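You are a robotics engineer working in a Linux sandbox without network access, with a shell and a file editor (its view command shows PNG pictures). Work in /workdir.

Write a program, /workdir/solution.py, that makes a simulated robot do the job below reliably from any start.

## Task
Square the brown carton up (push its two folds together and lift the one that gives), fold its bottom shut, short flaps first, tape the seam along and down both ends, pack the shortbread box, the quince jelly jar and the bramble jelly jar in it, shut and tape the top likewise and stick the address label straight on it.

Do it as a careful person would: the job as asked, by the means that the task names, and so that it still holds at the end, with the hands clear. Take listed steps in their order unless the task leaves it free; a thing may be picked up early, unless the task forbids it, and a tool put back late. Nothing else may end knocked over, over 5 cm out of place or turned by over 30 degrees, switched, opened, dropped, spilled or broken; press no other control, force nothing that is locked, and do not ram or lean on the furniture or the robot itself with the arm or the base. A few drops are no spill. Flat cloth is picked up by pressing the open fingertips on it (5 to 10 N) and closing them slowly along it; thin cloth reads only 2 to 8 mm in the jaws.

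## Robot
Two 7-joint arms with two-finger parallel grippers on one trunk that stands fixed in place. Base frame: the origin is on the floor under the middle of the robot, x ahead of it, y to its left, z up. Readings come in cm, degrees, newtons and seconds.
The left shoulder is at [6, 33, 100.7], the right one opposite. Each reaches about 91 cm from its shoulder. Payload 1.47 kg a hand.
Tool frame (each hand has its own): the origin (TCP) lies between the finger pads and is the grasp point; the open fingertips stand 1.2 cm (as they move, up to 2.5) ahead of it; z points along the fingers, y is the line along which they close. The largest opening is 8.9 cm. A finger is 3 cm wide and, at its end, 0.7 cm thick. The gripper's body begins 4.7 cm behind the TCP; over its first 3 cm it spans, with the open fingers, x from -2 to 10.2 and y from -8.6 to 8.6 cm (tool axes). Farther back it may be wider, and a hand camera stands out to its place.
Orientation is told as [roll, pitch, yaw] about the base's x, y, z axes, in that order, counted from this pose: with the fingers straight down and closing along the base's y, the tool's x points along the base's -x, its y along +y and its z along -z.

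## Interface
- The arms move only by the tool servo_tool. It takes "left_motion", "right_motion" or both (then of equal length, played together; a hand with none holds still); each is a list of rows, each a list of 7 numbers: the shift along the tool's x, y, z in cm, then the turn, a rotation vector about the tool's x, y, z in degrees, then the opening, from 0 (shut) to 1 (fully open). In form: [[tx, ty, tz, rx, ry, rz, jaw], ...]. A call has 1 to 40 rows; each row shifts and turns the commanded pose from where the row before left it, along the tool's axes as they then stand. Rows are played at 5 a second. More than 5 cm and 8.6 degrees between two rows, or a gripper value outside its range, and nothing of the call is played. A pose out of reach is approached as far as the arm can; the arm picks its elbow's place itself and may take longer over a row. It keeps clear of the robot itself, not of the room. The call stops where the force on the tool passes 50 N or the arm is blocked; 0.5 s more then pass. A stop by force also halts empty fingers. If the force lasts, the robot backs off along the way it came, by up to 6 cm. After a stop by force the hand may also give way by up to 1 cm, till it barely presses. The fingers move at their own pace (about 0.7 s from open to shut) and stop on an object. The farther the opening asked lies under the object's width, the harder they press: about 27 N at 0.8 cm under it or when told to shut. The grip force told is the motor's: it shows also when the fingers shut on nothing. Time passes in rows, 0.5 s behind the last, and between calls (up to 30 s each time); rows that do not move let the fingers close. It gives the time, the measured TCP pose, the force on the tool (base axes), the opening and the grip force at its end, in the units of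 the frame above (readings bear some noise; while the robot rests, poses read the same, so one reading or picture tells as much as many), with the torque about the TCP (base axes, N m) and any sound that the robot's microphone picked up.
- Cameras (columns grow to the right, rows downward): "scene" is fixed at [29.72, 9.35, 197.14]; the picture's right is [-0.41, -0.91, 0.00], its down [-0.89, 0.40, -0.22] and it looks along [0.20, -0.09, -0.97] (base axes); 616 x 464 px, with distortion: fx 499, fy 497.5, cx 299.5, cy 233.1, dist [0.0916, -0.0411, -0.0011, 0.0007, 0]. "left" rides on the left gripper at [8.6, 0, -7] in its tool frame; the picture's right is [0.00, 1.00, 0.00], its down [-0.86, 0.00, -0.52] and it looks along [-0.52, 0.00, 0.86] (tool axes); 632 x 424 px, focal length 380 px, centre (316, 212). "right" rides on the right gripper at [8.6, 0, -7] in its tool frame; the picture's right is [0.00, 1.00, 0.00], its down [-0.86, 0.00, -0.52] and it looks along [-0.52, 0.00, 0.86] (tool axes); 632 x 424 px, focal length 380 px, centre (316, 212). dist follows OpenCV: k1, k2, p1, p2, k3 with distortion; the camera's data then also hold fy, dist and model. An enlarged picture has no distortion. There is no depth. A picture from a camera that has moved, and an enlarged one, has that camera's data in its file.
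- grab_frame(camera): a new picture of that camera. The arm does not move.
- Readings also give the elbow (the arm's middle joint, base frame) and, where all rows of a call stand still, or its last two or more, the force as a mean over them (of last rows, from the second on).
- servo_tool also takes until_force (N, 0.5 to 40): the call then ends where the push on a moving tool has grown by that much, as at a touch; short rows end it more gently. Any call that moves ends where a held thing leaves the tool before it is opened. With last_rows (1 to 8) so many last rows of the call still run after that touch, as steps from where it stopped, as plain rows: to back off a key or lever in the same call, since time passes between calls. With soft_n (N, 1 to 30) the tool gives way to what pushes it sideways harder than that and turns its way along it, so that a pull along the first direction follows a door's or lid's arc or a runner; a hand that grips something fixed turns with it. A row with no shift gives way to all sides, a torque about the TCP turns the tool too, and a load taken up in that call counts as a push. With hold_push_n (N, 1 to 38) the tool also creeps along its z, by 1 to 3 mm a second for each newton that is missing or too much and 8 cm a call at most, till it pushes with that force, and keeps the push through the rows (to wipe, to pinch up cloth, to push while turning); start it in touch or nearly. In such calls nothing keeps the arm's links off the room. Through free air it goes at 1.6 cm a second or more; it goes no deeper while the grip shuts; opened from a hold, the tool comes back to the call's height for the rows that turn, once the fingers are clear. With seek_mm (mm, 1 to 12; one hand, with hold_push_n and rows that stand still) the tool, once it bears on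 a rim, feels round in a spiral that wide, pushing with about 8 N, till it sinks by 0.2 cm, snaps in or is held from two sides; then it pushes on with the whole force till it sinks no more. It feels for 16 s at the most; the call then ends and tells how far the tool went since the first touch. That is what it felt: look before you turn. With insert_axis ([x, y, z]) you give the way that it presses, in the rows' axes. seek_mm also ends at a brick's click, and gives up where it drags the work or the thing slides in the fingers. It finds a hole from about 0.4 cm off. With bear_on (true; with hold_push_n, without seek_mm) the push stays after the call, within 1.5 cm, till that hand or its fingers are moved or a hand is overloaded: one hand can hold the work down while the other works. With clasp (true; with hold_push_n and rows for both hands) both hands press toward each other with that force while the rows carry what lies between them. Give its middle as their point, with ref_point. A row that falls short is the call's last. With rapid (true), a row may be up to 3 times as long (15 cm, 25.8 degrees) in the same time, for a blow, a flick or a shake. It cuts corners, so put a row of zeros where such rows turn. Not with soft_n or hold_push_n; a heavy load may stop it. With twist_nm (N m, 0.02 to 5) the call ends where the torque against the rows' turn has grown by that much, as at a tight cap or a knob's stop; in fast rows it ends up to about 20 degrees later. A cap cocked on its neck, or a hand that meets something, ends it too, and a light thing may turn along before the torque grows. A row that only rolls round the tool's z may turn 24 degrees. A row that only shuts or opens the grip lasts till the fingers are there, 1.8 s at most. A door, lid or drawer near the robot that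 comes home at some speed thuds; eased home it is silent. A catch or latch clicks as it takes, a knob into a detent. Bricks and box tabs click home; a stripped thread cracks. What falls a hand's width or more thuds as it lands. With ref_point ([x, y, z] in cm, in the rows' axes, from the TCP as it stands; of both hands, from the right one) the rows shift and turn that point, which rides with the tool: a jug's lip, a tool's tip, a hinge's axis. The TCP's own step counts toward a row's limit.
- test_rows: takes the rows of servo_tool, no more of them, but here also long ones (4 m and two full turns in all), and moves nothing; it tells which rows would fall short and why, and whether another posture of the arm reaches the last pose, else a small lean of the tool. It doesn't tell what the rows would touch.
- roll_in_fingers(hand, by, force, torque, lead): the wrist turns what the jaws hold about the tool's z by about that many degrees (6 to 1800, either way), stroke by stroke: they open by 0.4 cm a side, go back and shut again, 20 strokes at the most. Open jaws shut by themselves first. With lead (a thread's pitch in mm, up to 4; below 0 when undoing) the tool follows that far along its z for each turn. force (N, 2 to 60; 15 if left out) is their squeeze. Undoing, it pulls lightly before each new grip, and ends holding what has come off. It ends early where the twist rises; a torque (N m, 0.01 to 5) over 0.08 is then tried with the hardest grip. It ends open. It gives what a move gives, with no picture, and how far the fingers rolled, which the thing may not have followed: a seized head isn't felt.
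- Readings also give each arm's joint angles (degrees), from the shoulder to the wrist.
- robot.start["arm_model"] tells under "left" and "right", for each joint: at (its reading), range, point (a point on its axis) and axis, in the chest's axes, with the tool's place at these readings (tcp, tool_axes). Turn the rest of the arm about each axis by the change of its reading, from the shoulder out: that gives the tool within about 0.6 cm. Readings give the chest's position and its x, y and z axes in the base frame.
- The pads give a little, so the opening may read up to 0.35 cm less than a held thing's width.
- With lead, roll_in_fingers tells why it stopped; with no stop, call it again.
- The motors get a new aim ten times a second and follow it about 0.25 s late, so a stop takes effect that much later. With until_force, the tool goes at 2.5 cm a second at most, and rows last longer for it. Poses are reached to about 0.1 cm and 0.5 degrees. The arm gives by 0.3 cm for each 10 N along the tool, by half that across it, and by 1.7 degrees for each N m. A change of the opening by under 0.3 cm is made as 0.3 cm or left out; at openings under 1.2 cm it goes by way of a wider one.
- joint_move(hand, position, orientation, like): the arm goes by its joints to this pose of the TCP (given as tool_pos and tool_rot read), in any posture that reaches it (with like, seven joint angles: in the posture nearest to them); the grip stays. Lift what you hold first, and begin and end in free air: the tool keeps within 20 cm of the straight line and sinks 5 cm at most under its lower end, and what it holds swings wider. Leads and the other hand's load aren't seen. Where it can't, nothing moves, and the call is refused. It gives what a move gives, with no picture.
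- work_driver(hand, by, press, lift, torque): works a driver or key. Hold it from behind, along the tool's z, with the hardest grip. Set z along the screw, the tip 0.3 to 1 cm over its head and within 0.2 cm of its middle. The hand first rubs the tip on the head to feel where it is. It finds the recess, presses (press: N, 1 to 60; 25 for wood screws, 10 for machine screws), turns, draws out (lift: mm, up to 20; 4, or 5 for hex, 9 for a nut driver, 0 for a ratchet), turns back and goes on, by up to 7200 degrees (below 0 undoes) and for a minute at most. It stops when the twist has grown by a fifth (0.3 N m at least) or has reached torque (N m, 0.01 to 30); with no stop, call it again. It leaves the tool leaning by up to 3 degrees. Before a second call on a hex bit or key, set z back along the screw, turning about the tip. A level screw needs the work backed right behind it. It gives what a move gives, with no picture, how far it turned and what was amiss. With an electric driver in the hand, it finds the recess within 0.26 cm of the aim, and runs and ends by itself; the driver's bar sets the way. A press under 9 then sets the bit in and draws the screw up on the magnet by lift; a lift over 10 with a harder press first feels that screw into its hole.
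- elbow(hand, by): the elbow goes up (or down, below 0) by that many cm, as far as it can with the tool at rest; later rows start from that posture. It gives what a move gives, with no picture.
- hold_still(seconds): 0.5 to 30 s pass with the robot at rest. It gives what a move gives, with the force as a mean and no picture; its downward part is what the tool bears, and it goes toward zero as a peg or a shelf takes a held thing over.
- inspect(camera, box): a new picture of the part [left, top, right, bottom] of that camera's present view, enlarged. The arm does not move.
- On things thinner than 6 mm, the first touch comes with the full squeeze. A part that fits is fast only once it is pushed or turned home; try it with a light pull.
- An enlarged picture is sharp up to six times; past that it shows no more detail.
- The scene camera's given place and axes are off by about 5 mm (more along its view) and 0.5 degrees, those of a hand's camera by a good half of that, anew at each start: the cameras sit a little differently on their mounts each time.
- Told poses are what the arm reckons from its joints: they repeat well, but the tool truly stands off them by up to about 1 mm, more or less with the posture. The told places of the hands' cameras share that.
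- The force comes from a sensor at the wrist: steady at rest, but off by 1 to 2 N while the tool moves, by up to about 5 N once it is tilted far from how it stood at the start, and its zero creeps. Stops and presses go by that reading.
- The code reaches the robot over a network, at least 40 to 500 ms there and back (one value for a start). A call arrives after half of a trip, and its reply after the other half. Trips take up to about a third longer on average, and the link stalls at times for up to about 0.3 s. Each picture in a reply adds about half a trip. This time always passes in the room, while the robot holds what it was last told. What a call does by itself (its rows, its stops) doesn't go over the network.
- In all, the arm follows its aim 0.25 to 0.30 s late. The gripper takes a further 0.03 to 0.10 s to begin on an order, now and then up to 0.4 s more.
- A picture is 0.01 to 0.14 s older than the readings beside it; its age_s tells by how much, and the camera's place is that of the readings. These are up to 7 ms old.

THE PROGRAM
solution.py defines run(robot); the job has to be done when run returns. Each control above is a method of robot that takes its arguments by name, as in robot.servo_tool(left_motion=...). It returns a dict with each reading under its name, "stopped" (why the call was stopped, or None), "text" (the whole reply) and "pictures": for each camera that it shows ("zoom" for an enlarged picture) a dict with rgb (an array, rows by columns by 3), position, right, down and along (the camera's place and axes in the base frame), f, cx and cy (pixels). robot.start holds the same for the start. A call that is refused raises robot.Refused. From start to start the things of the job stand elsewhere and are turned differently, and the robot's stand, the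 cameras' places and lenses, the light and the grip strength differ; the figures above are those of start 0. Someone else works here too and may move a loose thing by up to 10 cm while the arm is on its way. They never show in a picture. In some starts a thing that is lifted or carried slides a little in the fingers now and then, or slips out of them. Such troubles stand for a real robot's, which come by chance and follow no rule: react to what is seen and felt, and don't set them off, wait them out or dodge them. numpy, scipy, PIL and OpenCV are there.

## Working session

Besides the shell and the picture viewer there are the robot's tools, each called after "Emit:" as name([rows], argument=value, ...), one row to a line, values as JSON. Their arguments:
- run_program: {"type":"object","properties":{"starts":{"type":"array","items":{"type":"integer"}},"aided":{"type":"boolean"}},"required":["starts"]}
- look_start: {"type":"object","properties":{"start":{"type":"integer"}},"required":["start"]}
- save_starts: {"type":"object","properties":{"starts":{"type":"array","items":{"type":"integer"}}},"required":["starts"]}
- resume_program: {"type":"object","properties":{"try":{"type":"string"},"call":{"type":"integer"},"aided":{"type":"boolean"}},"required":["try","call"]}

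Start 0 reads:
t: 0.0
left_tool_pos: [29.58, 65.38, 103.31]
left_tool_rot: [-0.1, 0.0, 0.0]
left_ft_force: [0.0, 0.0, 0.0]
left_torque: [0.0, 0.0, 0.0]
left_grip_width: 8.88
left_grasp_force: 0.0
left_joint angles: [-34.3, -15.9, -17.4, 121.7, -4.8, 73.6, 130.4]
left_elbow: [2.51, 32.51, 130.3]
right_tool_pos: [45.39, -9.01, 104.99]
right_tool_rot: [0.0, 0.0, 0.0]
right_ft_force: [0.0, 0.0, 0.0]
right_torque: [0.0, 0.0, 0.0]
right_grip_width: 8.88
right_grasp_force: 0.0
right_joint angles: [25.9, -3.6, 5.2, 107.4, 0.3, 76.2, -149.0]
right_elbow: [8.8, -31.1, 130.3]
chest position: [0.02, 0.01, 100.68]
chest axes: [[1.0, 0.0, 0.0], [0.0, 1.0, 0.0], [0.0, 0.0, 1.0]]
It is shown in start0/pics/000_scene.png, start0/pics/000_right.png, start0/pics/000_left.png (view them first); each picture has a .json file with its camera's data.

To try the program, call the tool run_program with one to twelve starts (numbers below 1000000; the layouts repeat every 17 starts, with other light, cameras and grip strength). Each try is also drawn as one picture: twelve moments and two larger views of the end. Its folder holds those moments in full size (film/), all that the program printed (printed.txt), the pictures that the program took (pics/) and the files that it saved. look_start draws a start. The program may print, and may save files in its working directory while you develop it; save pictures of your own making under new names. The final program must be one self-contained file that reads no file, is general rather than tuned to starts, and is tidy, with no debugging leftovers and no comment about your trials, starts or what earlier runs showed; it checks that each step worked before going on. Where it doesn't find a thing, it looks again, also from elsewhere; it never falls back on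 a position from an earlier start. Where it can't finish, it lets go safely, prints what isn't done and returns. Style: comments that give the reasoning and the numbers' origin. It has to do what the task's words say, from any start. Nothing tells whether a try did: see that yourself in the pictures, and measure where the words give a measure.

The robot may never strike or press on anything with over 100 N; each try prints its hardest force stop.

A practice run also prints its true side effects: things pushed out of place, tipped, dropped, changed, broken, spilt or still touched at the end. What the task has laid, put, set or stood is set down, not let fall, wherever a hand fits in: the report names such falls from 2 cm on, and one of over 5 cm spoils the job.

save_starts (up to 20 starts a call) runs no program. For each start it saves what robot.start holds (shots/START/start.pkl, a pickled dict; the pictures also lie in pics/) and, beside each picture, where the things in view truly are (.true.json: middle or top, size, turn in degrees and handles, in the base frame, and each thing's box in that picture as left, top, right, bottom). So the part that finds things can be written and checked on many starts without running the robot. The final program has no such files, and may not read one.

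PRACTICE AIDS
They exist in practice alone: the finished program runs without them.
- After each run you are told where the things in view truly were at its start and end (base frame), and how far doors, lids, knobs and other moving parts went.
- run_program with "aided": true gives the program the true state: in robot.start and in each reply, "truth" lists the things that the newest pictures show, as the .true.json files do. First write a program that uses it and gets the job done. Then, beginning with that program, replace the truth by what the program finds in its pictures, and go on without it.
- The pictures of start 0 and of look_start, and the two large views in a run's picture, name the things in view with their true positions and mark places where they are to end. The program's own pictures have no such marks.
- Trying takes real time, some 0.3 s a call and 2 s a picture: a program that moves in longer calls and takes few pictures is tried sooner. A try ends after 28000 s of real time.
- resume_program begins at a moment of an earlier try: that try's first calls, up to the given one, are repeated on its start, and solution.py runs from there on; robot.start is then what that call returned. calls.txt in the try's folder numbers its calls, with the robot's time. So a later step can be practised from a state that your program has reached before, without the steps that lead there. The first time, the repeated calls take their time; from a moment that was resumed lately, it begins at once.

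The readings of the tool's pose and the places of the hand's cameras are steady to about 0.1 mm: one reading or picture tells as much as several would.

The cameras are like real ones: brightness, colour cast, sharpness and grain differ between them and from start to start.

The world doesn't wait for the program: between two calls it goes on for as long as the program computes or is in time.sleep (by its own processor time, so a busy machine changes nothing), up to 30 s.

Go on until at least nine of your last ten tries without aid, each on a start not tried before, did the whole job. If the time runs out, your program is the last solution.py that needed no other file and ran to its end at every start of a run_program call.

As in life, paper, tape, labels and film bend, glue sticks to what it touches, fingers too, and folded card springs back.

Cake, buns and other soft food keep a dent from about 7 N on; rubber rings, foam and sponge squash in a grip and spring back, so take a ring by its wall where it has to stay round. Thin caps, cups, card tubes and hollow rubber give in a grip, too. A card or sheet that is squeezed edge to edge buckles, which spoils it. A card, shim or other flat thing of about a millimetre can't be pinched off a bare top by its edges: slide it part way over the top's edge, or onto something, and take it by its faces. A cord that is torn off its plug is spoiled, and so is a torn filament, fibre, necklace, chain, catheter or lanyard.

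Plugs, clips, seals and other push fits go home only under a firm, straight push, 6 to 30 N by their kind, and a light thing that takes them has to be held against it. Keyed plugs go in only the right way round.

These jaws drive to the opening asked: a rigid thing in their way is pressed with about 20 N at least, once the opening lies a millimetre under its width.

```bash
cd /workdir; ls -laR . | head -50; cat start0/pics/*.json; nproc; free -g; python3 -V
```

```text
.:
total 16
drwxr-xr-x  4 agent agent 4096 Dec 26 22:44 .
drwxr-xr-x 22 root  root  4096 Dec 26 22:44 ..
drwxr-xr-x  2 agent agent 4096 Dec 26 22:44 pics
drwxr-xr-x  3 agent agent 4096 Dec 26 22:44 start0

./pics:
total 8
drwxr-xr-x 2 agent agent 4096 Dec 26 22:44 .
drwxr-xr-x 4 agent agent 4096 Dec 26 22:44 ..

./start0:
total 12
drwxr-xr-x 3 agent agent 4096 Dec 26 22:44 .
drwxr-xr-x 4 agent agent 4096 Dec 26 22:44 ..
drwxr-xr-x 2 agent agent 4096 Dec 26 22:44 pics

./start0/pics:
total 1016
drwxr-xr-x 2 agent agent   4096 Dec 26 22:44 .
drwxr-xr-x 3 agent agent   4096 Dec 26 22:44 ..
-rw-r--r-- 1 agent agent    191 Jan  1  1970 000_left.json
-rw-r--r-- 1 agent agent 340017 Jan  1  1970 000_left.png
-rw-r--r-- 1 agent agent    187 Jan  1  1970 000_right.json
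-rw-r--r-- 1 agent agent 302419 Jan  1  1970 000_right.png
-rw-r--r-- 1 agent agent    273 Jan  1  1970 000_scene.json
-rw-r--r-- 1 agent agent 370961 Jan  1  1970 000_scene.png
{"position": [20.92, 65.29, 110.3], "right": [-0.0, 1.0, -0.0011], "down": [0.8555, 0.0005, 0.5178], "along": [0.5178, -0.0009, -0.8555], "f": 379.7, "cx": 316.0, "cy": 212.0, "age_s": 0.023}{"position": [36.84, -9.0, 111.94], "right": [0.0004, 1.0, 0.0004], "down": [0.8554, -0.0005, 0.518], "along": [0.518, 0.0, -0.8554], "f": 379.7, "cx": 316.0, "cy": 212.0, "age_s": 0.046}{"position": [29.72, 9.35, 197.14], "right": [-0.4127, -0.9109, 0.0], "down": [-0.8881, 0.4024, -0.222], "along": [0.2022, -0.0916, -0.975], "f": 499.0, "cx": 299.5, "cy": 233.1, "fy": 497.5, "dist": [0.0916, -0.0411, -0.0011, 0.0007, 0], "model": "radial", "age_s": 0.033}2
               total        used        free      shared  buff/cache   available
Mem:               3           0           3           0           0           3
Swap:              0           0           0
Python 3.13.15
```

View /workdir/start0/pics/000_scene.png

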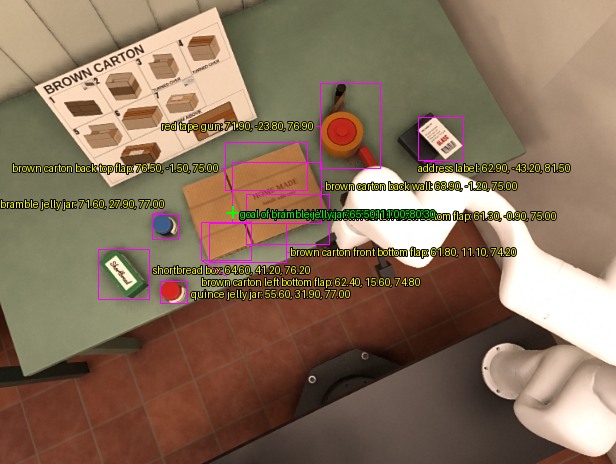

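View /workdir/start0/pics/000_right.png

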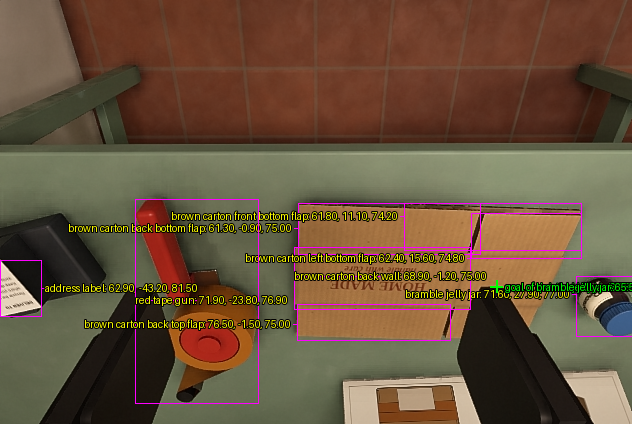

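View /workdir/start0/pics/000_left.png

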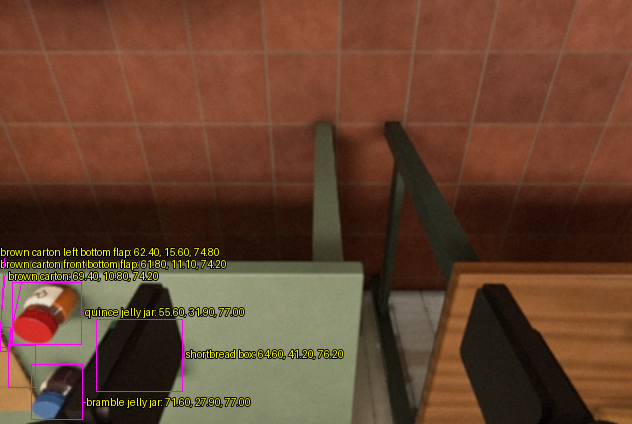

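Emit:
save_starts(starts=[0,1,2,3,4,5,6,7,8,9,10,11,12,13,14,15,16])

```text
shots/0: start.pkl, pics/000_scene.true.json, pics/000_right.true.json, pics/000_left.true.json
shots/1: start.pkl, pics/000_scene.true.json, pics/000_right.true.json, pics/000_left.true.json
shots/2: start.pkl, pics/000_scene.true.json, pics/000_right.true.json, pics/000_left.true.json
shots/3: start.pkl, pics/000_scene.true.json, pics/000_right.true.json, pics/000_left.true.json
shots/4: start.pkl, pics/000_scene.true.json, pics/000_right.true.json, pics/000_left.true.json
shots/5: start.pkl, pics/000_scene.true.json, pics/000_right.true.json, pics/000_left.true.json
shots/6: start.pkl, pics/000_scene.true.json, pics/000_right.true.json, pics/000_left.true.json
shots/7: start.pkl, pics/000_scene.true.json, pics/000_right.true.json, pics/000_left.true.json
shots/8: start.pkl, pics/000_scene.true.json, pics/000_right.true.json, pics/000_left.true.json
shots/9: start.pkl, pics/000_scene.true.json, pics/000_right.true.json, pics/000_left.true.json
shots/10: start.pkl, pics/000_scene.true.json, pics/000_right.true.json, pics/000_left.true.json
shots/11: start.pkl, pics/000_scene.true.json, pics/000_right.true.json, pics/000_left.true.json
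shots/12: start.pkl, pics/000_scene.true.json, pics/000_right.true.json, pics/000_left.true.json
shots/13: start.pkl, pics/000_scene.true.json, pics/000_right.true.json, pics/000_left.true.json
shots/14: start.pkl, pics/000_scene.true.json, pics/000_right.true.json, pics/000_left.true.json
shots/15: start.pkl, pics/000_scene.true.json, pics/000_right.true.json, pics/000_left.true.json
shots/16: start.pkl, pics/000_scene.true.json, pics/000_right.true.json, pics/000_left.true.json
```

```bash
cd /workdir; ls shots/0 shots/0/pics; cat shots/0/pics/000_scene.true.json; echo; python3 -c "
import pickle
d=pickle.load(open('shots/0/start.pkl','rb'))
for k,v in d.items():
    if k=='pictures':
        for kk,vv in v.items(): print(kk,{a:(b if a!='rgb' else b.shape) for a,b in vv.items()})
    else: print(k,':',v)
"; pip list 2>/dev/null
```

```text
shots/0:
pics
start.pkl

shots/0/pics:
000_left.json
000_left.png
000_left.true.json
000_right.json
000_right.png
000_right.true.json
000_scene.json
000_scene.png
000_scene.true.json
{"time_s": 0.0, "things": [{"name": "brown carton", "centre": [69.4, 10.8, 74.2], "size": [21.0, 9.1, 0.4], "yaw": -93.0, "tilt": 0, "foot_top_z": [74.0, 74.3]}, {"name": "shortbread box", "centre": [64.6, 41.2, 76.2], "size": [11.0, 5.0, 4.5], "yaw": -163.0, "tilt": 0, "foot_top_z": [74.0, 78.5], "box": [98, 249, 149, 299]}, {"name": "brown carton inside", "top": [65.5, 11.0, 80.3], "size": [19.8, 10.8], "yaw": -93.0}, {"name": "quince jelly jar", "centre": [55.6, 31.9, 77.0], "size": [5.2, 5.2, 6.0], "yaw": -65.0, "tilt": 0, "foot_top_z": [74.0, 80.0], "box": [160, 281, 187, 303]}, {"name": "bramble jelly jar", "centre": [71.6, 27.9, 77.0], "size": [5.2, 5.2, 6.0], "yaw": -4.0, "tilt": 0, "foot_top_z": [74.0, 80.0], "box": [152, 214, 178, 239]}, {"name":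 "address label", "centre": [62.9, -43.2, 81.5], "size": [5.6, 10.0, 0.0], "yaw": -75.0, "tilt": 0, "foot_top_z": [81.4, 81.6], "box": [418, 117, 463, 160]}, {"name": "brown carton back bottom flap", "centre": [61.3, -0.9, 75.0], "handles": [[58.9, -4.2, 75.0]], "moves": "turns", "axis": [-0.04, -1.0, 0.0], "pivot": [64.3, -1.0, 75.0], "now": 0.0, "shut_open": [90.0, 0.0], "box": [246, 194, 329, 244]}, {"name": "brown carton back wall", "centre": [68.9, -1.2, 75.0], "moves": "turns", "axis": [-1.0, 0.04, 0.0], "pivot": [68.4, -11.7, 74.8], "now": 178.0, "shut_open": [90.0, 0.0], "box": [232, 162, 321, 223]}, {"name": "brown carton front bottom flap", "centre": [61.8, 11.1, 74.2], "handles": [[59.7, 14.6, 74.2]], "moves": "turns", "axis": [0.04, 1.0, 0.0], "pivot": [64.9, 11.0, 74.2], "now": 0.0, "shut_open": [90.0, 0.0], "box": [209, 223, 286, 262]}, {"name": "brown carton left bottom flap", "centre": [62.4, 15.6, 74.8], "handles": [[60.1, 13.8, 74.8]], "moves": "turns", "axis": [-0.04, -1.0, 0.03], "pivot": [65.4, 15.5, 74.8], "now": 0.0, "shut_open": [90.0, 0.0], "box": [201, 222, 251, 260]}, {"name": "red tape gun", "centre": [71.9, -23.8, 76.9], "size": [30.7, 12.5, 5.8], "yaw": 5.0, "tilt": 0, "foot_top_z": [74.0, 79.8], "handles": [[62.7, -26.3, 76.9]], "box": [320, 83, 380, 168]}, {"name": "brown carton back top flap", "centre": [76.5, -1.5, 75.0], "handles": [[78.7, -1.6, 75.0]], "moves": "turns", "axis": [0.04, 1.0, 0.0], "pivot": [73.4, -1.4, 75.0], "now": 0.0, "shut_open": [90.0, 0.0], "box": [225, 142, 307, 190]}]}
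stopped : None
text : t: 0.0
left_tool_pos: [29.58, 65.38, 103.31]
left_tool_rot: [-0.1, 0.0, 0.0]
left_ft_force: [0.0, 0.0, 0.0]
left_torque: [0.0, 0.0, 0.0]
left_grip_width: 8.88
left_grasp_force: 0.0
left_joint angles: [-34.3, -15.9, -17.4, 121.7, -4.8, 73.6, 130.4]
left_elbow: [2.51, 32.51, 130.3]
right_tool_pos: [45.39, -9.01, 104.99]
right_tool_rot: [0.0, 0.0, 0.0]
right_ft_force: [0.0, 0.0, 0.0]
right_torque: [0.0, 0.0, 0.0]
right_grip_width: 8.88
right_grasp_force: 0.0
right_joint angles: [25.9, -3.6, 5.2, 107.4, 0.3, 76.2, -149.0]
right_elbow: [8.8, -31.1, 130.3]
chest position: [0.02, 0.01, 100.68]
chest axes: [[1.0, 0.0, 0.0], [0.0, 1.0, 0.0], [0.0, 0.0, 1.0]]
t : 0.0
left_tool_pos : [29.58, 65.38, 103.31]
left_tool_rot : [-0.1, 0.0, 0.0]
left_ft_force : [0.0, 0.0, 0.0]
left_torque : [0.0, 0.0, 0.0]
left_grip_width : 8.88
left_grasp_force : 0.0
left_joint angles : [-34.3, -15.9, -17.4, 121.7, -4.8, 73.6, 130.4]
left_elbow : [2.51, 32.51, 130.3]
right_tool_pos : [45.39, -9.01, 104.99]
right_tool_rot : [0.0, 0.0, 0.0]
right_ft_force : [0.0, 0.0, 0.0]
right_torque : [0.0, 0.0, 0.0]
right_grip_width : 8.88
right_grasp_force : 0.0
right_joint angles : [25.9, -3.6, 5.2, 107.4, 0.3, 76.2, -149.0]
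right_elbow : [8.8, -31.1, 130.3]
chest position : [0.02, 0.01, 100.68]
chest axes : [[1.0, 0.0, 0.0], [0.0, 1.0, 0.0], [0.0, 0.0, 1.0]]
scene {'position': array([ 29.72,   9.35, 197.14]), 'right': array([-0.4127, -0.9109,  0.    ]), 'down': array([-0.8881,  0.4024, -0.222 ]), 'along': array([ 0.2022, -0.0916, -0.975 ]), 'f': 499.0, 'cx': 299.5, 'cy': 233.1, 'fy': 497.5, 'dist': array([ 0.0916, -0.0411, -0.0011,  0.0007,  0.    ]), 'model': 'radial', 'age_s': 0.033, 'rgb': (464, 616, 3)}
right {'position': array([ 36.84,  -9.  , 111.94]), 'right': array([4.e-04, 1.e+00, 4.e-04]), 'down': array([ 8.554e-01, -5.000e-04,  5.180e-01]), 'along': array([ 0.518 ,  0.    , -0.8554]), 'f': 379.7, 'cx': 316.0, 'cy': 212.0, 'age_s': 0.046, 'rgb': (424, 632, 3)}
left {'position': array([ 20.92,  65.29, 110.3 ]), 'right': array([-0.    ,  1.    , -0.0011]), 'down': array([8.555e-01, 5.000e-04, 5.178e-01]), 'along': array([ 0.5178, -0.0009, -0.8555]), 'f': 379.7, 'cx': 316.0, 'cy': 212.0, 'age_s': 0.023, 'rgb': (424, 632, 3)}
arm_model : {'left': {'at': [-34.26, -15.91, -17.38, 121.69, -4.85, 73.62, 130.39], 'range': [[-175.0, 175.0], [-116.0, 118.0], [-175.0, 175.0], [-3.0, 181.0], [-175.0, 175.0], [-95.0, 178.0], [-175.0, 175.0]], 'point': [[6.0, 33.0, 0.0], [6.0, 33.0, 0.0], [-0.64, 28.48, 28.18], [2.46, 32.49, 29.55], [24.66, 59.61, 27.28], [24.66, 59.61, 27.28], [29.58, 65.39, 17.57]], 'axis': [[0.0, 0.0, -1.0], [-0.5629, 0.8265, 0.0], [0.2265, 0.1543, -0.9617], [-0.7746, 0.6271, -0.0819], [-0.6214, -0.7307, 0.2826], [-0.7619, 0.6477, -0.0008], [-0.0002, 0.001, 1.0]], 'slides': [False, False, False, False, False, False, False], 'tcp': [29.58, 65.37, 2.59], 'tool_axes': [[-1.0, -0.0004, -0.0002], [-0.0004, 1.0, -0.001], [0.0002, -0.001, -1.0]]}, 'right': {'at': [25.93, -3.63, 5.21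, 107.39, 0.35, 76.19, -148.95], 'range': [[-175.0, 175.0], [-116.0, 118.0], [-175.0, 175.0], [-3.0, 181.0], [-175.0, 175.0], [-95.0, 178.0], [-175.0, 175.0]], 'point': [[6.0, -33.0, 0.0], [6.0, -33.0, 0.0], [4.33, -33.81, 29.24], [8.81, -31.1, 29.57], [38.87, -12.95, 28.95], [38.87, -12.95, 28.95], [45.39, -9.03, 19.26]], 'axis': [[0.0, 0.0, 1.0], [-0.4373, 0.8993, 0.0], [-0.057, -0.0277, 0.998], [-0.517, 0.856, -0.0058], [0.8321, 0.501, -0.238], [-0.5158, 0.8567, 0.0001], [0.0006, 0.0005, -1.0]], 'slides': [False, False, False, False, False, False, False], 'tcp': [45.39, -9.02, 4.28], 'tool_axes': [[-1.0, 0.0, -0.0006], [0.0, 1.0, 0.0005], [0.0006, 0.0005, -1.0]]}}
```

```bash
cd /workdir; python3 -c "
import json,pickle
for s in range(17):
    print('=== start',s)
    seen={}
    for c in ['scene','left','right']:
        d=json.load(open(f'shots/{s}/pics/000_{c}.true.json'))
        for t in d['things']:
            seen.setdefault(t['name'],t)
    st=pickle.load(open(f'shots/{s}/start.pkl','rb'))
    print('L',st['left_tool_pos'],st['left_tool_rot'],'R',st['right_tool_pos'],st['right_tool_rot'],'chest',st['chest position'], 'cam',st['pictures']['scene']['position'])
    for n,t in seen.items():
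        if 'moves' in t: continue
        print('  ',n,t.get('centre',t.get('top')),t['size'],t['yaw'],t.get('foot_top_z'),t.get('handles',''))
"; python3 -c "
import numpy, scipy, cv2, PIL; print(numpy.__version__, scipy.__version__, cv2.__version__, PIL.__version__)
import matplotlib"; python3 -c "import mujoco"; which gcc g++ cc
```

```text
=== start 0
L [29.58, 65.38, 103.31] [-0.1, 0.0, 0.0] R [45.39, -9.01, 104.99] [0.0, 0.0, 0.0] chest [0.02, 0.01, 100.68] cam [ 29.72   9.35 197.14]
   brown carton [69.4, 10.8, 74.2] [21.0, 9.1, 0.4] -93.0 [74.0, 74.3] 
   shortbread box [64.6, 41.2, 76.2] [11.0, 5.0, 4.5] -163.0 [74.0, 78.5] 
   brown carton inside [65.5, 11.0, 80.3] [19.8, 10.8] -93.0 None 
   quince jelly jar [55.6, 31.9, 77.0] [5.2, 5.2, 6.0] -65.0 [74.0, 80.0] 
   bramble jelly jar [71.6, 27.9, 77.0] [5.2, 5.2, 6.0] -4.0 [74.0, 80.0] 
   address label [62.9, -43.2, 81.5] [5.6, 10.0, 0.0] -75.0 [81.4, 81.6] 
   red tape gun [71.9, -23.8, 76.9] [30.7, 12.5, 5.8] 5.0 [74.0, 79.8] [[62.7, -26.3, 76.9]]
=== start 1
L [26.53, 67.42, 108.6] [0.0, 0.0, 0.0] R [45.7, -7.13, 103.37] [0.0, 0.0, 0.0] chest [-0.0, 0.02, 100.68] cam [ 45.   -56.13 180.83]
   brown carton [61.6, 18.0, 74.2] [21.0, 9.1, 0.4] -82.0 [74.0, 74.3] 
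   shortbread box [65.6, 47.2, 76.2] [11.0, 5.0, 4.5] 8.0 [74.0, 78.5] 
   brown carton inside [57.7, 17.4, 80.3] [19.8, 10.8] -82.0 None 
   quince jelly jar [61.3, 36.7, 77.0] [5.2, 5.2, 6.0] 139.0 [74.0, 80.0] 
   bramble jelly jar [77.8, 28.8, 77.0] [5.2, 5.2, 6.0] 150.0 [74.0, 80.0] 
   address label [61.9, -36.2, 81.5] [5.6, 10.0, 0.0] -78.0 [81.4, 81.6] 
   red tape gun [71.9, -18.8, 76.9] [30.7, 12.5, 5.8] 5.0 [74.0, 79.8] [[62.7, -21.3, 76.9]]
   label stand [64.5, -35.6, 77.7] [11.0, 10.0, 7.5] -78.0 [74.0, 81.5] 
=== start 2
L [36.63, 28.32, 108.56] [0.0, 0.1, 0.1] R [37.78, -10.42, 106.43] [-0.1, 0.1, -0.1] chest [-0.01, 0.01, 100.7] cam [ 39.78 -26.52 177.58]
   brown carton [59.8, 9.5, 74.2] [21.0, 9.1, 0.4] -94.0 [74.0, 74.3] 
   shortbread box [62.1, 31.8, 76.2] [11.0, 5.0, 4.5] -88.0 [74.0, 78.5] 
   brown carton inside [55.9, 9.8, 80.3] [19.8, 10.8] -94.0 None 
   quince jelly jar [70.6, 38.7, 77.0] [5.2, 5.2, 6.0] -37.0 [74.0, 80.0] 
   bramble jelly jar [71.6, 25.7, 77.0] [5.2, 5.2, 6.0] 85.0 [74.0, 80.0] 
   address label [65.9, -41.1, 81.5] [5.6, 10.0, 0.0] -65.0 [81.4, 81.6] 
=== start 3
L [30.57, 64.64, 108.62] [0.0, 0.0, 0.0] R [43.81, -15.16, 105.1] [0.1, -0.2, -0.2] chest [0.0, 0.01, 100.71] cam [ 32.72  25.52 195.19]
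   brown carton [65.5, 6.9, 74.2] [21.0, 9.1, 0.4] -107.0 [74.0, 74.3] 
   shortbread box [72.4, 39.2, 76.2] [11.0, 5.0, 4.5] 94.0 [74.0, 78.5] 
   brown carton inside [61.7, 8.0, 80.3] [19.8, 10.8] -107.0 None 
   quince jelly jar [64.6, 28.5, 77.0] [5.2, 5.2, 6.0] -107.0 [74.0, 80.0] 
   bramble jelly jar [76.4, 27.5, 77.0] [5.2, 5.2, 6.0] -69.0 [74.0, 80.0] 
   address label [65.5, -38.3, 81.5] [5.6, 10.0, 0.0] -100.0 [81.4, 81.6] 
   red tape gun [71.9, -23.8, 76.9] [30.7, 12.5, 5.8] 5.0 [74.0, 79.8] [[62.7, -26.3, 76.9]]
   label stand [68.1, -38.8, 77.7] [11.0, 10.0, 7.5] -100.0 [74.0, 81.5] 
=== start 4
L [46.58, 26.3, 101.21] [0.1, -0.1, 0.2] R [44.94, -11.1, 101.75] [0.0, 0.0, 0.0] chest [0.01, -0.0, 100.72] cam [ 52.88  37.6  184.19]
   brown carton [61.2, 10.4, 74.2] [21.0, 9.1, 0.4] -94.0 [74.0, 74.3] 
   shortbread box [66.1, 31.8, 76.2] [11.0, 5.0, 4.5] 108.0 [74.0, 78.5] 
   brown carton inside [57.2, 10.7, 80.3] [19.8, 10.8] -94.0 None 
   quince jelly jar [80.0, 28.0, 77.0] [5.2, 5.2, 6.0] -91.0 [74.0, 80.0] 
   bramble jelly jar [63.0, 46.3, 77.0] [5.2, 5.2, 6.0] 30.0 [74.0, 80.0] 
   address label [70.8, -40.8, 81.5] [5.6, 10.0, 0.0] -74.0 [81.4, 81.6] 
   red tape gun [71.9, -23.8, 76.9] [30.7, 12.5, 5.8] 5.0 [74.0, 79.8] [[62.7, -26.3, 76.9]]
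=== start 5
L [45.87, 6.08, 99.26] [0.0, 0.0, 0.0] R [39.63, -31.35, 107.41] [0.0, 0.0, 0.0] chest [-0.0, -0.01, 100.68] cam [ 43.4  -15.13 187.49]
   brown carton [65.4, -17.5, 74.2] [21.0, 9.1, 0.4] -130.0 [74.0, 74.3] 
   shortbread box [69.1, 5.6, 76.2] [11.0, 5.0, 4.5] -119.0 [74.0, 78.5] 
   brown carton inside [62.4, -14.9, 80.3] [19.8, 10.8] -130.0 None 
   quince jelly jar [58.1, 1.5, 77.0] [5.2, 5.2, 6.0] -50.0 [74.0, 80.0] 
   bramble jelly jar [57.8, 17.1, 77.0] [5.2, 5.2, 6.0] -154.0 [74.0, 80.0] 
   address label [65.4, -68.9, 81.5] [5.6, 10.0, 0.0] -94.0 [81.4, 81.6] 
=== start 6
L [33.67, 61.94, 105.61] [0.0, 0.0, 0.0] R [37.95, -9.75, 107.24] [0.0, 0.0, 0.0] chest [-0.01, -0.01, 100.7] cam [ 38.14   7.65 198.1 ]
   shortbread box [75.1, 32.3, 76.2] [11.0, 5.0, 4.5] -120.0 [74.0, 78.5] 
   brown carton inside [62.7, 0.2, 80.3] [19.8, 10.8] -69.0 None 
   quince jelly jar [60.0, 21.8, 77.0] [5.2, 5.2, 6.0] -177.0 [74.0, 80.0] 
   bramble jelly jar [70.8, 19.6, 77.0] [5.2, 5.2, 6.0] 42.0 [74.0, 80.0] 
   address label [70.4, -46.1, 81.5] [5.6, 10.0, 0.0] -116.0 [81.4, 81.6] 
=== start 7
L [41.24, 32.05, 105.89] [0.0, 0.0, 0.0] R [46.29, 0.76, 99.31] [0.0, 0.0, 0.0] chest [-0.0, -0.0, 100.68] cam [ 31.54  36.13 181.3 ]
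   brown carton [61.8, 20.3, 74.2] [21.0, 9.1, 0.4] -75.0 [74.0, 74.3] 
   shortbread box [75.4, 40.4, 76.2] [11.0, 5.0, 4.5] -26.0 [74.0, 78.5] 
   brown carton inside [58.0, 19.3, 80.3] [19.8, 10.8] -75.0 None 
   quince jelly jar [62.7, 39.0, 77.0] [5.2, 5.2, 6.0] -6.0 [74.0, 80.0] 
   bramble jelly jar [57.9, 55.7, 77.0] [5.2, 5.2, 6.0] -175.0 [74.0, 80.0] 
   address label [66.7, -32.0, 81.5] [5.6, 10.0, 0.0] -125.0 [81.4, 81.6] 
   red tape gun [71.9, -13.8, 76.9] [30.7, 12.5, 5.8] 5.0 [74.0, 79.8] [[62.7, -16.3, 76.9]]
=== start 8
L [36.86, 28.05, 108.71] [-0.1, -0.1, 0.0] R [45.36, -9.26, 97.85] [0.0, 0.0, 0.0] chest [0.0, -0.0, 100.71] cam [ 41.59  16.4  184.13]
   brown carton [61.6, 8.4, 74.2] [21.0, 9.1, 0.4] -78.0 [74.0, 74.3] 
   shortbread box [76.1, 34.0, 76.2] [11.0, 5.0, 4.5] -95.0 [74.0, 78.5] 
   brown carton inside [57.7, 7.6, 80.3] [19.8, 10.8] -78.0 None 
   quince jelly jar [65.2, 43.5, 77.0] [5.2, 5.2, 6.0] 23.0 [74.0, 80.0] 
   bramble jelly jar [59.6, 25.1, 77.0] [5.2, 5.2, 6.0] 85.0 [74.0, 80.0] 
   address label [60.8, -39.8, 81.5] [5.6, 10.0, 0.0] -83.0 [81.4, 81.6] 
   red tape gun [71.9, -23.8, 76.9] [30.7, 12.5, 5.8] 5.0 [74.0, 79.8] [[62.7, -26.3, 76.9]]
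   label stand [63.5, -39.4, 77.7] [11.0, 10.0, 7.5] -83.0 [74.0, 81.5] 
=== start 9
L [37.89, 26.58, 108.57] [0.0, 0.0, 0.1] R [44.49, -12.72, 103.06] [0.0, 0.0, 0.0] chest [0.01, 0.01, 100.71] cam [ 22.93   0.49 177.89]
   brown carton [63.1, 8.6, 74.2] [21.0, 9.1, 0.4] -84.0 [74.0, 74.3] 
   shortbread box [75.5, 30.1, 76.2] [11.0, 5.0, 4.5] -141.0 [74.0, 78.5] 
   brown carton inside [59.2, 8.2, 80.3] [19.8, 10.8] -84.0 None 
   quince jelly jar [63.8, 24.5, 77.0] [5.2, 5.2, 6.0] -90.0 [74.0, 80.0] 
   bramble jelly jar [60.6, 37.9, 77.0] [5.2, 5.2, 6.0] -154.0 [74.0, 80.0] 
   address label [65.4, -40.3, 81.5] [5.6, 10.0, 0.0] -126.0 [81.4, 81.6] 
   red tape gun [71.9, -23.8, 76.9] [30.7, 12.5, 5.8] 5.0 [74.0, 79.8] [[62.7, -26.3, 76.9]]
=== start 10
L [51.31, 41.12, 105.42] [0.0, 0.0, 0.0] R [45.46, -8.73, 104.37] [0.0, -0.1, 0.1] chest [0.0, -0.01, 100.7] cam [ 42.83  18.37 187.13]
   brown carton [69.6, 13.1, 74.2] [21.0, 9.1, 0.4] -93.0 [74.0, 74.3] 
   shortbread box [74.4, 40.1, 76.2] [11.0, 5.0, 4.5] 44.0 [74.0, 78.5] 
   brown carton inside [65.7, 13.2, 80.3] [19.8, 10.8] -93.0 None 
   quince jelly jar [71.7, 29.5, 77.0] [5.2, 5.2, 6.0] 78.0 [74.0, 80.0] 
   bramble jelly jar [59.6, 46.8, 77.0] [5.2, 5.2, 6.0] 139.0 [74.0, 80.0] 
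   address label [72.6, -37.1, 81.5] [5.6, 10.0, 0.0] -77.0 [81.4, 81.6] 
   red tape gun [71.9, -18.8, 76.9] [30.7, 12.5, 5.8] 5.0 [74.0, 79.8] [[62.7, -21.3, 76.9]]
=== start 11
L [50.57, 27.94, 101.12] [0.0, 0.0, 0.0] R [45.65, -7.75, 99.11] [0.0, 0.0, 0.0] chest [0.01, 0.01, 100.71] cam [ 39.12  16.51 189.02]
   brown carton [63.3, 10.5, 74.2] [21.0, 9.1, 0.4] -78.0 [74.0, 74.3] 
   shortbread box [75.7, 28.1, 76.2] [11.0, 5.0, 4.5] -73.0 [74.0, 78.5] 
   brown carton inside [59.4, 9.7, 80.3] [19.8, 10.8] -78.0 None 
   quince jelly jar [62.1, 31.0, 77.0] [5.2, 5.2, 6.0] -106.0 [74.0, 80.0] 
   bramble jelly jar [61.1, 40.5, 77.0] [5.2, 5.2, 6.0] 42.0 [74.0, 80.0] 
   address label [59.4, -41.9, 81.5] [5.6, 10.0, 0.0] -114.0 [81.4, 81.6] 
   red tape gun [71.9, -23.8, 76.9] [30.7, 12.5, 5.8] 5.0 [74.0, 79.8] [[62.7, -26.3, 76.9]]
   label stand [61.9, -43.0, 77.7] [11.0, 10.0, 7.5] -114.0 [74.0, 81.5] 
=== start 12
L [30.77, 64.46, 105.04] [0.0, 0.0, 0.0] R [37.85, -9.87, 106.52] [0.0, 0.0, 0.1] chest [0.0, -0.0, 100.69] cam [ 35.75  30.44 195.54]
   shortbread box [80.2, 31.0, 76.2] [11.0, 5.0, 4.5] -96.0 [74.0, 78.5] 
   brown carton inside [59.1, 5.7, 80.3] [19.8, 10.8] -93.0 None 
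   quince jelly jar [64.6, 27.2, 77.0] [5.2, 5.2, 6.0] -2.0 [74.0, 80.0] 
   bramble jelly jar [59.7, 41.1, 77.0] [5.2, 5.2, 6.0] 84.0 [74.0, 80.0] 
   address label [76.6, -40.1, 81.5] [5.6, 10.0, 0.0] -84.0 [81.4, 81.6] 
=== start 13
L [47.12, 43.44, 100.37] [0.0, 0.0, 0.1] R [45.33, -9.29, 100.61] [0.1, -0.1, 0.0] chest [-0.01, 0.01, 100.7] cam [ 40.94  37.11 189.75]
   brown carton [69.0, 15.5, 74.2] [21.0, 9.1, 0.4] -103.0 [74.0, 74.3] 
   shortbread box [78.0, 35.6, 76.2] [11.0, 5.0, 4.5] 115.0 [74.0, 78.5] 
   brown carton inside [65.2, 16.4, 80.3] [19.8, 10.8] -103.0 None 
   quince jelly jar [63.5, 36.3, 77.0] [5.2, 5.2, 6.0] 1.0 [74.0, 80.0] 
   bramble jelly jar [57.3, 51.8, 77.0] [5.2, 5.2, 6.0] -129.0 [74.0, 80.0] 
   address label [61.2, -36.4, 81.5] [5.6, 10.0, 0.0] -59.0 [81.4, 81.6] 
   red tape gun [71.9, -18.8, 76.9] [30.7, 12.5, 5.8] 5.0 [74.0, 79.8] [[62.7, -21.3, 76.9]]
   label stand [63.5, -35.0, 77.7] [11.0, 10.0, 7.5] -59.0 [74.0, 81.5] 
=== start 14
L [40.6, 22.24, 105.49] [0.0, 0.0, 0.0] R [43.48, -16.03, 105.88] [0.0, 0.0, -0.2] chest [0.01, 0.0, 100.69] cam [ 35.71  -8.21 186.44]
   brown carton [62.9, -3.2, 74.2] [21.0, 9.1, 0.4] -96.0 [74.0, 74.3] 
   shortbread box [78.1, 17.1, 76.2] [11.0, 5.0, 4.5] 78.0 [74.0, 78.5] 
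   brown carton inside [59.0, -2.8, 80.3] [19.8, 10.8] -96.0 None 
   quince jelly jar [58.7, 18.5, 77.0] [5.2, 5.2, 6.0] -88.0 [74.0, 80.0] 
   bramble jelly jar [56.5, 30.4, 77.0] [5.2, 5.2, 6.0] 97.0 [74.0, 80.0] 
   address label [73.0, -49.1, 81.5] [5.6, 10.0, 0.0] -88.0 [81.4, 81.6] 
=== start 15
L [43.5, 47.04, 101.02] [0.0, 0.0, 0.0] R [49.94, -3.15, 98.7] [0.0, 0.0, 0.0] chest [0.01, 0.01, 100.71] cam [ 36.22  15.85 184.99]
   brown carton [69.1, 20.0, 74.2] [21.0, 9.1, 0.4] -120.0 [74.0, 74.3] 
   shortbread box [74.0, 40.6, 76.2] [11.0, 5.0, 4.5] 155.0 [74.0, 78.5] 
   brown carton inside [65.7, 22.0, 80.3] [19.8, 10.8] -120.0 None 
   quince jelly jar [59.2, 42.4, 77.0] [5.2, 5.2, 6.0] -111.0 [74.0, 80.0] 
   bramble jelly jar [63.5, 53.9, 77.0] [5.2, 5.2, 6.0] 61.0 [74.0, 80.0] 
   address label [73.9, -29.9, 81.5] [5.6, 10.0, 0.0] -111.0 [81.4, 81.6] 
   red tape gun [71.9, -13.8, 76.9] [30.7, 12.5, 5.8] 5.0 [74.0, 79.8] [[62.7, -16.3, 76.9]]
=== start 16
L [48.75, 9.28, 106.05] [-0.1, 0.0, 0.0] R [43.65, -24.36, 103.09] [0.0, 0.0, -0.1] chest [-0.0, 0.01, 100.71] cam [ 34.65 -11.48 184.46]
   brown carton [64.0, -14.7, 74.2] [21.0, 9.1, 0.4] -119.0 [74.0, 74.3] 
   shortbread box [64.9, 14.6, 76.2] [11.0, 5.0, 4.5] -12.0 [74.0, 78.5] 
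   brown carton inside [60.5, -12.8, 80.3] [19.8, 10.8] -119.0 None 
   quince jelly jar [68.5, 5.4, 77.0] [5.2, 5.2, 6.0] -150.0 [74.0, 80.0] 
   bramble jelly jar [69.6, 27.0, 77.0] [5.2, 5.2, 6.0] -109.0 [74.0, 80.0] 
   address label [59.7, -60.7, 81.5] [5.6, 10.0, 0.0] -87.0 [81.4, 81.6] 
   red tape gun [71.9, -43.8, 76.9] [30.7, 12.5, 5.8] 5.0 [74.0, 79.8] [[62.7, -46.3, 76.9]]
2.3.5 1.16.1 4.12.0 12.3.0Traceback (most recent call last):
  File "<string>", line 3, in <module>
    import matplotlib
ModuleNotFoundError: No module named 'matplotlib'
which: no gcc in (/usr/local/sbin:/usr/local/bin:/usr/sbin:/usr/bin:/sbin:/bin)
which: no g++ in (/usr/local/sbin:/usr/local/bin:/usr/sbin:/usr/bin:/sbin:/bin)
which: no cc in (/usr/local/sbin:/usr/local/bin:/usr/sbin:/usr/bin:/sbin:/bin)
```

```bash
cd /workdir; mkdir -p tmp; python3 -c "
from PIL import Image
for k,rng in enumerate([range(0,6),range(6,12),range(12,17)]):
    W=Image.new('RGB',(616*3,464*2))
    for i,s in enumerate(rng):
        im=Image.open(f'shots/{s}/pics/000_scene.png'); print(im.size)
        W.paste(im,((i%3)*616,(i//3)*464))
    W.save(f'tmp/m{k}.png')
"
```

```text
(616, 464)
(616, 464)
(616, 464)
(616, 464)
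(616, 464)
(616, 464)
(616, 464)
(616, 464)
(616, 464)
(616, 464)
(616, 464)
(616, 464)
(616, 464)
(616, 464)
(616, 464)
(616, 464)
(616, 464)
```

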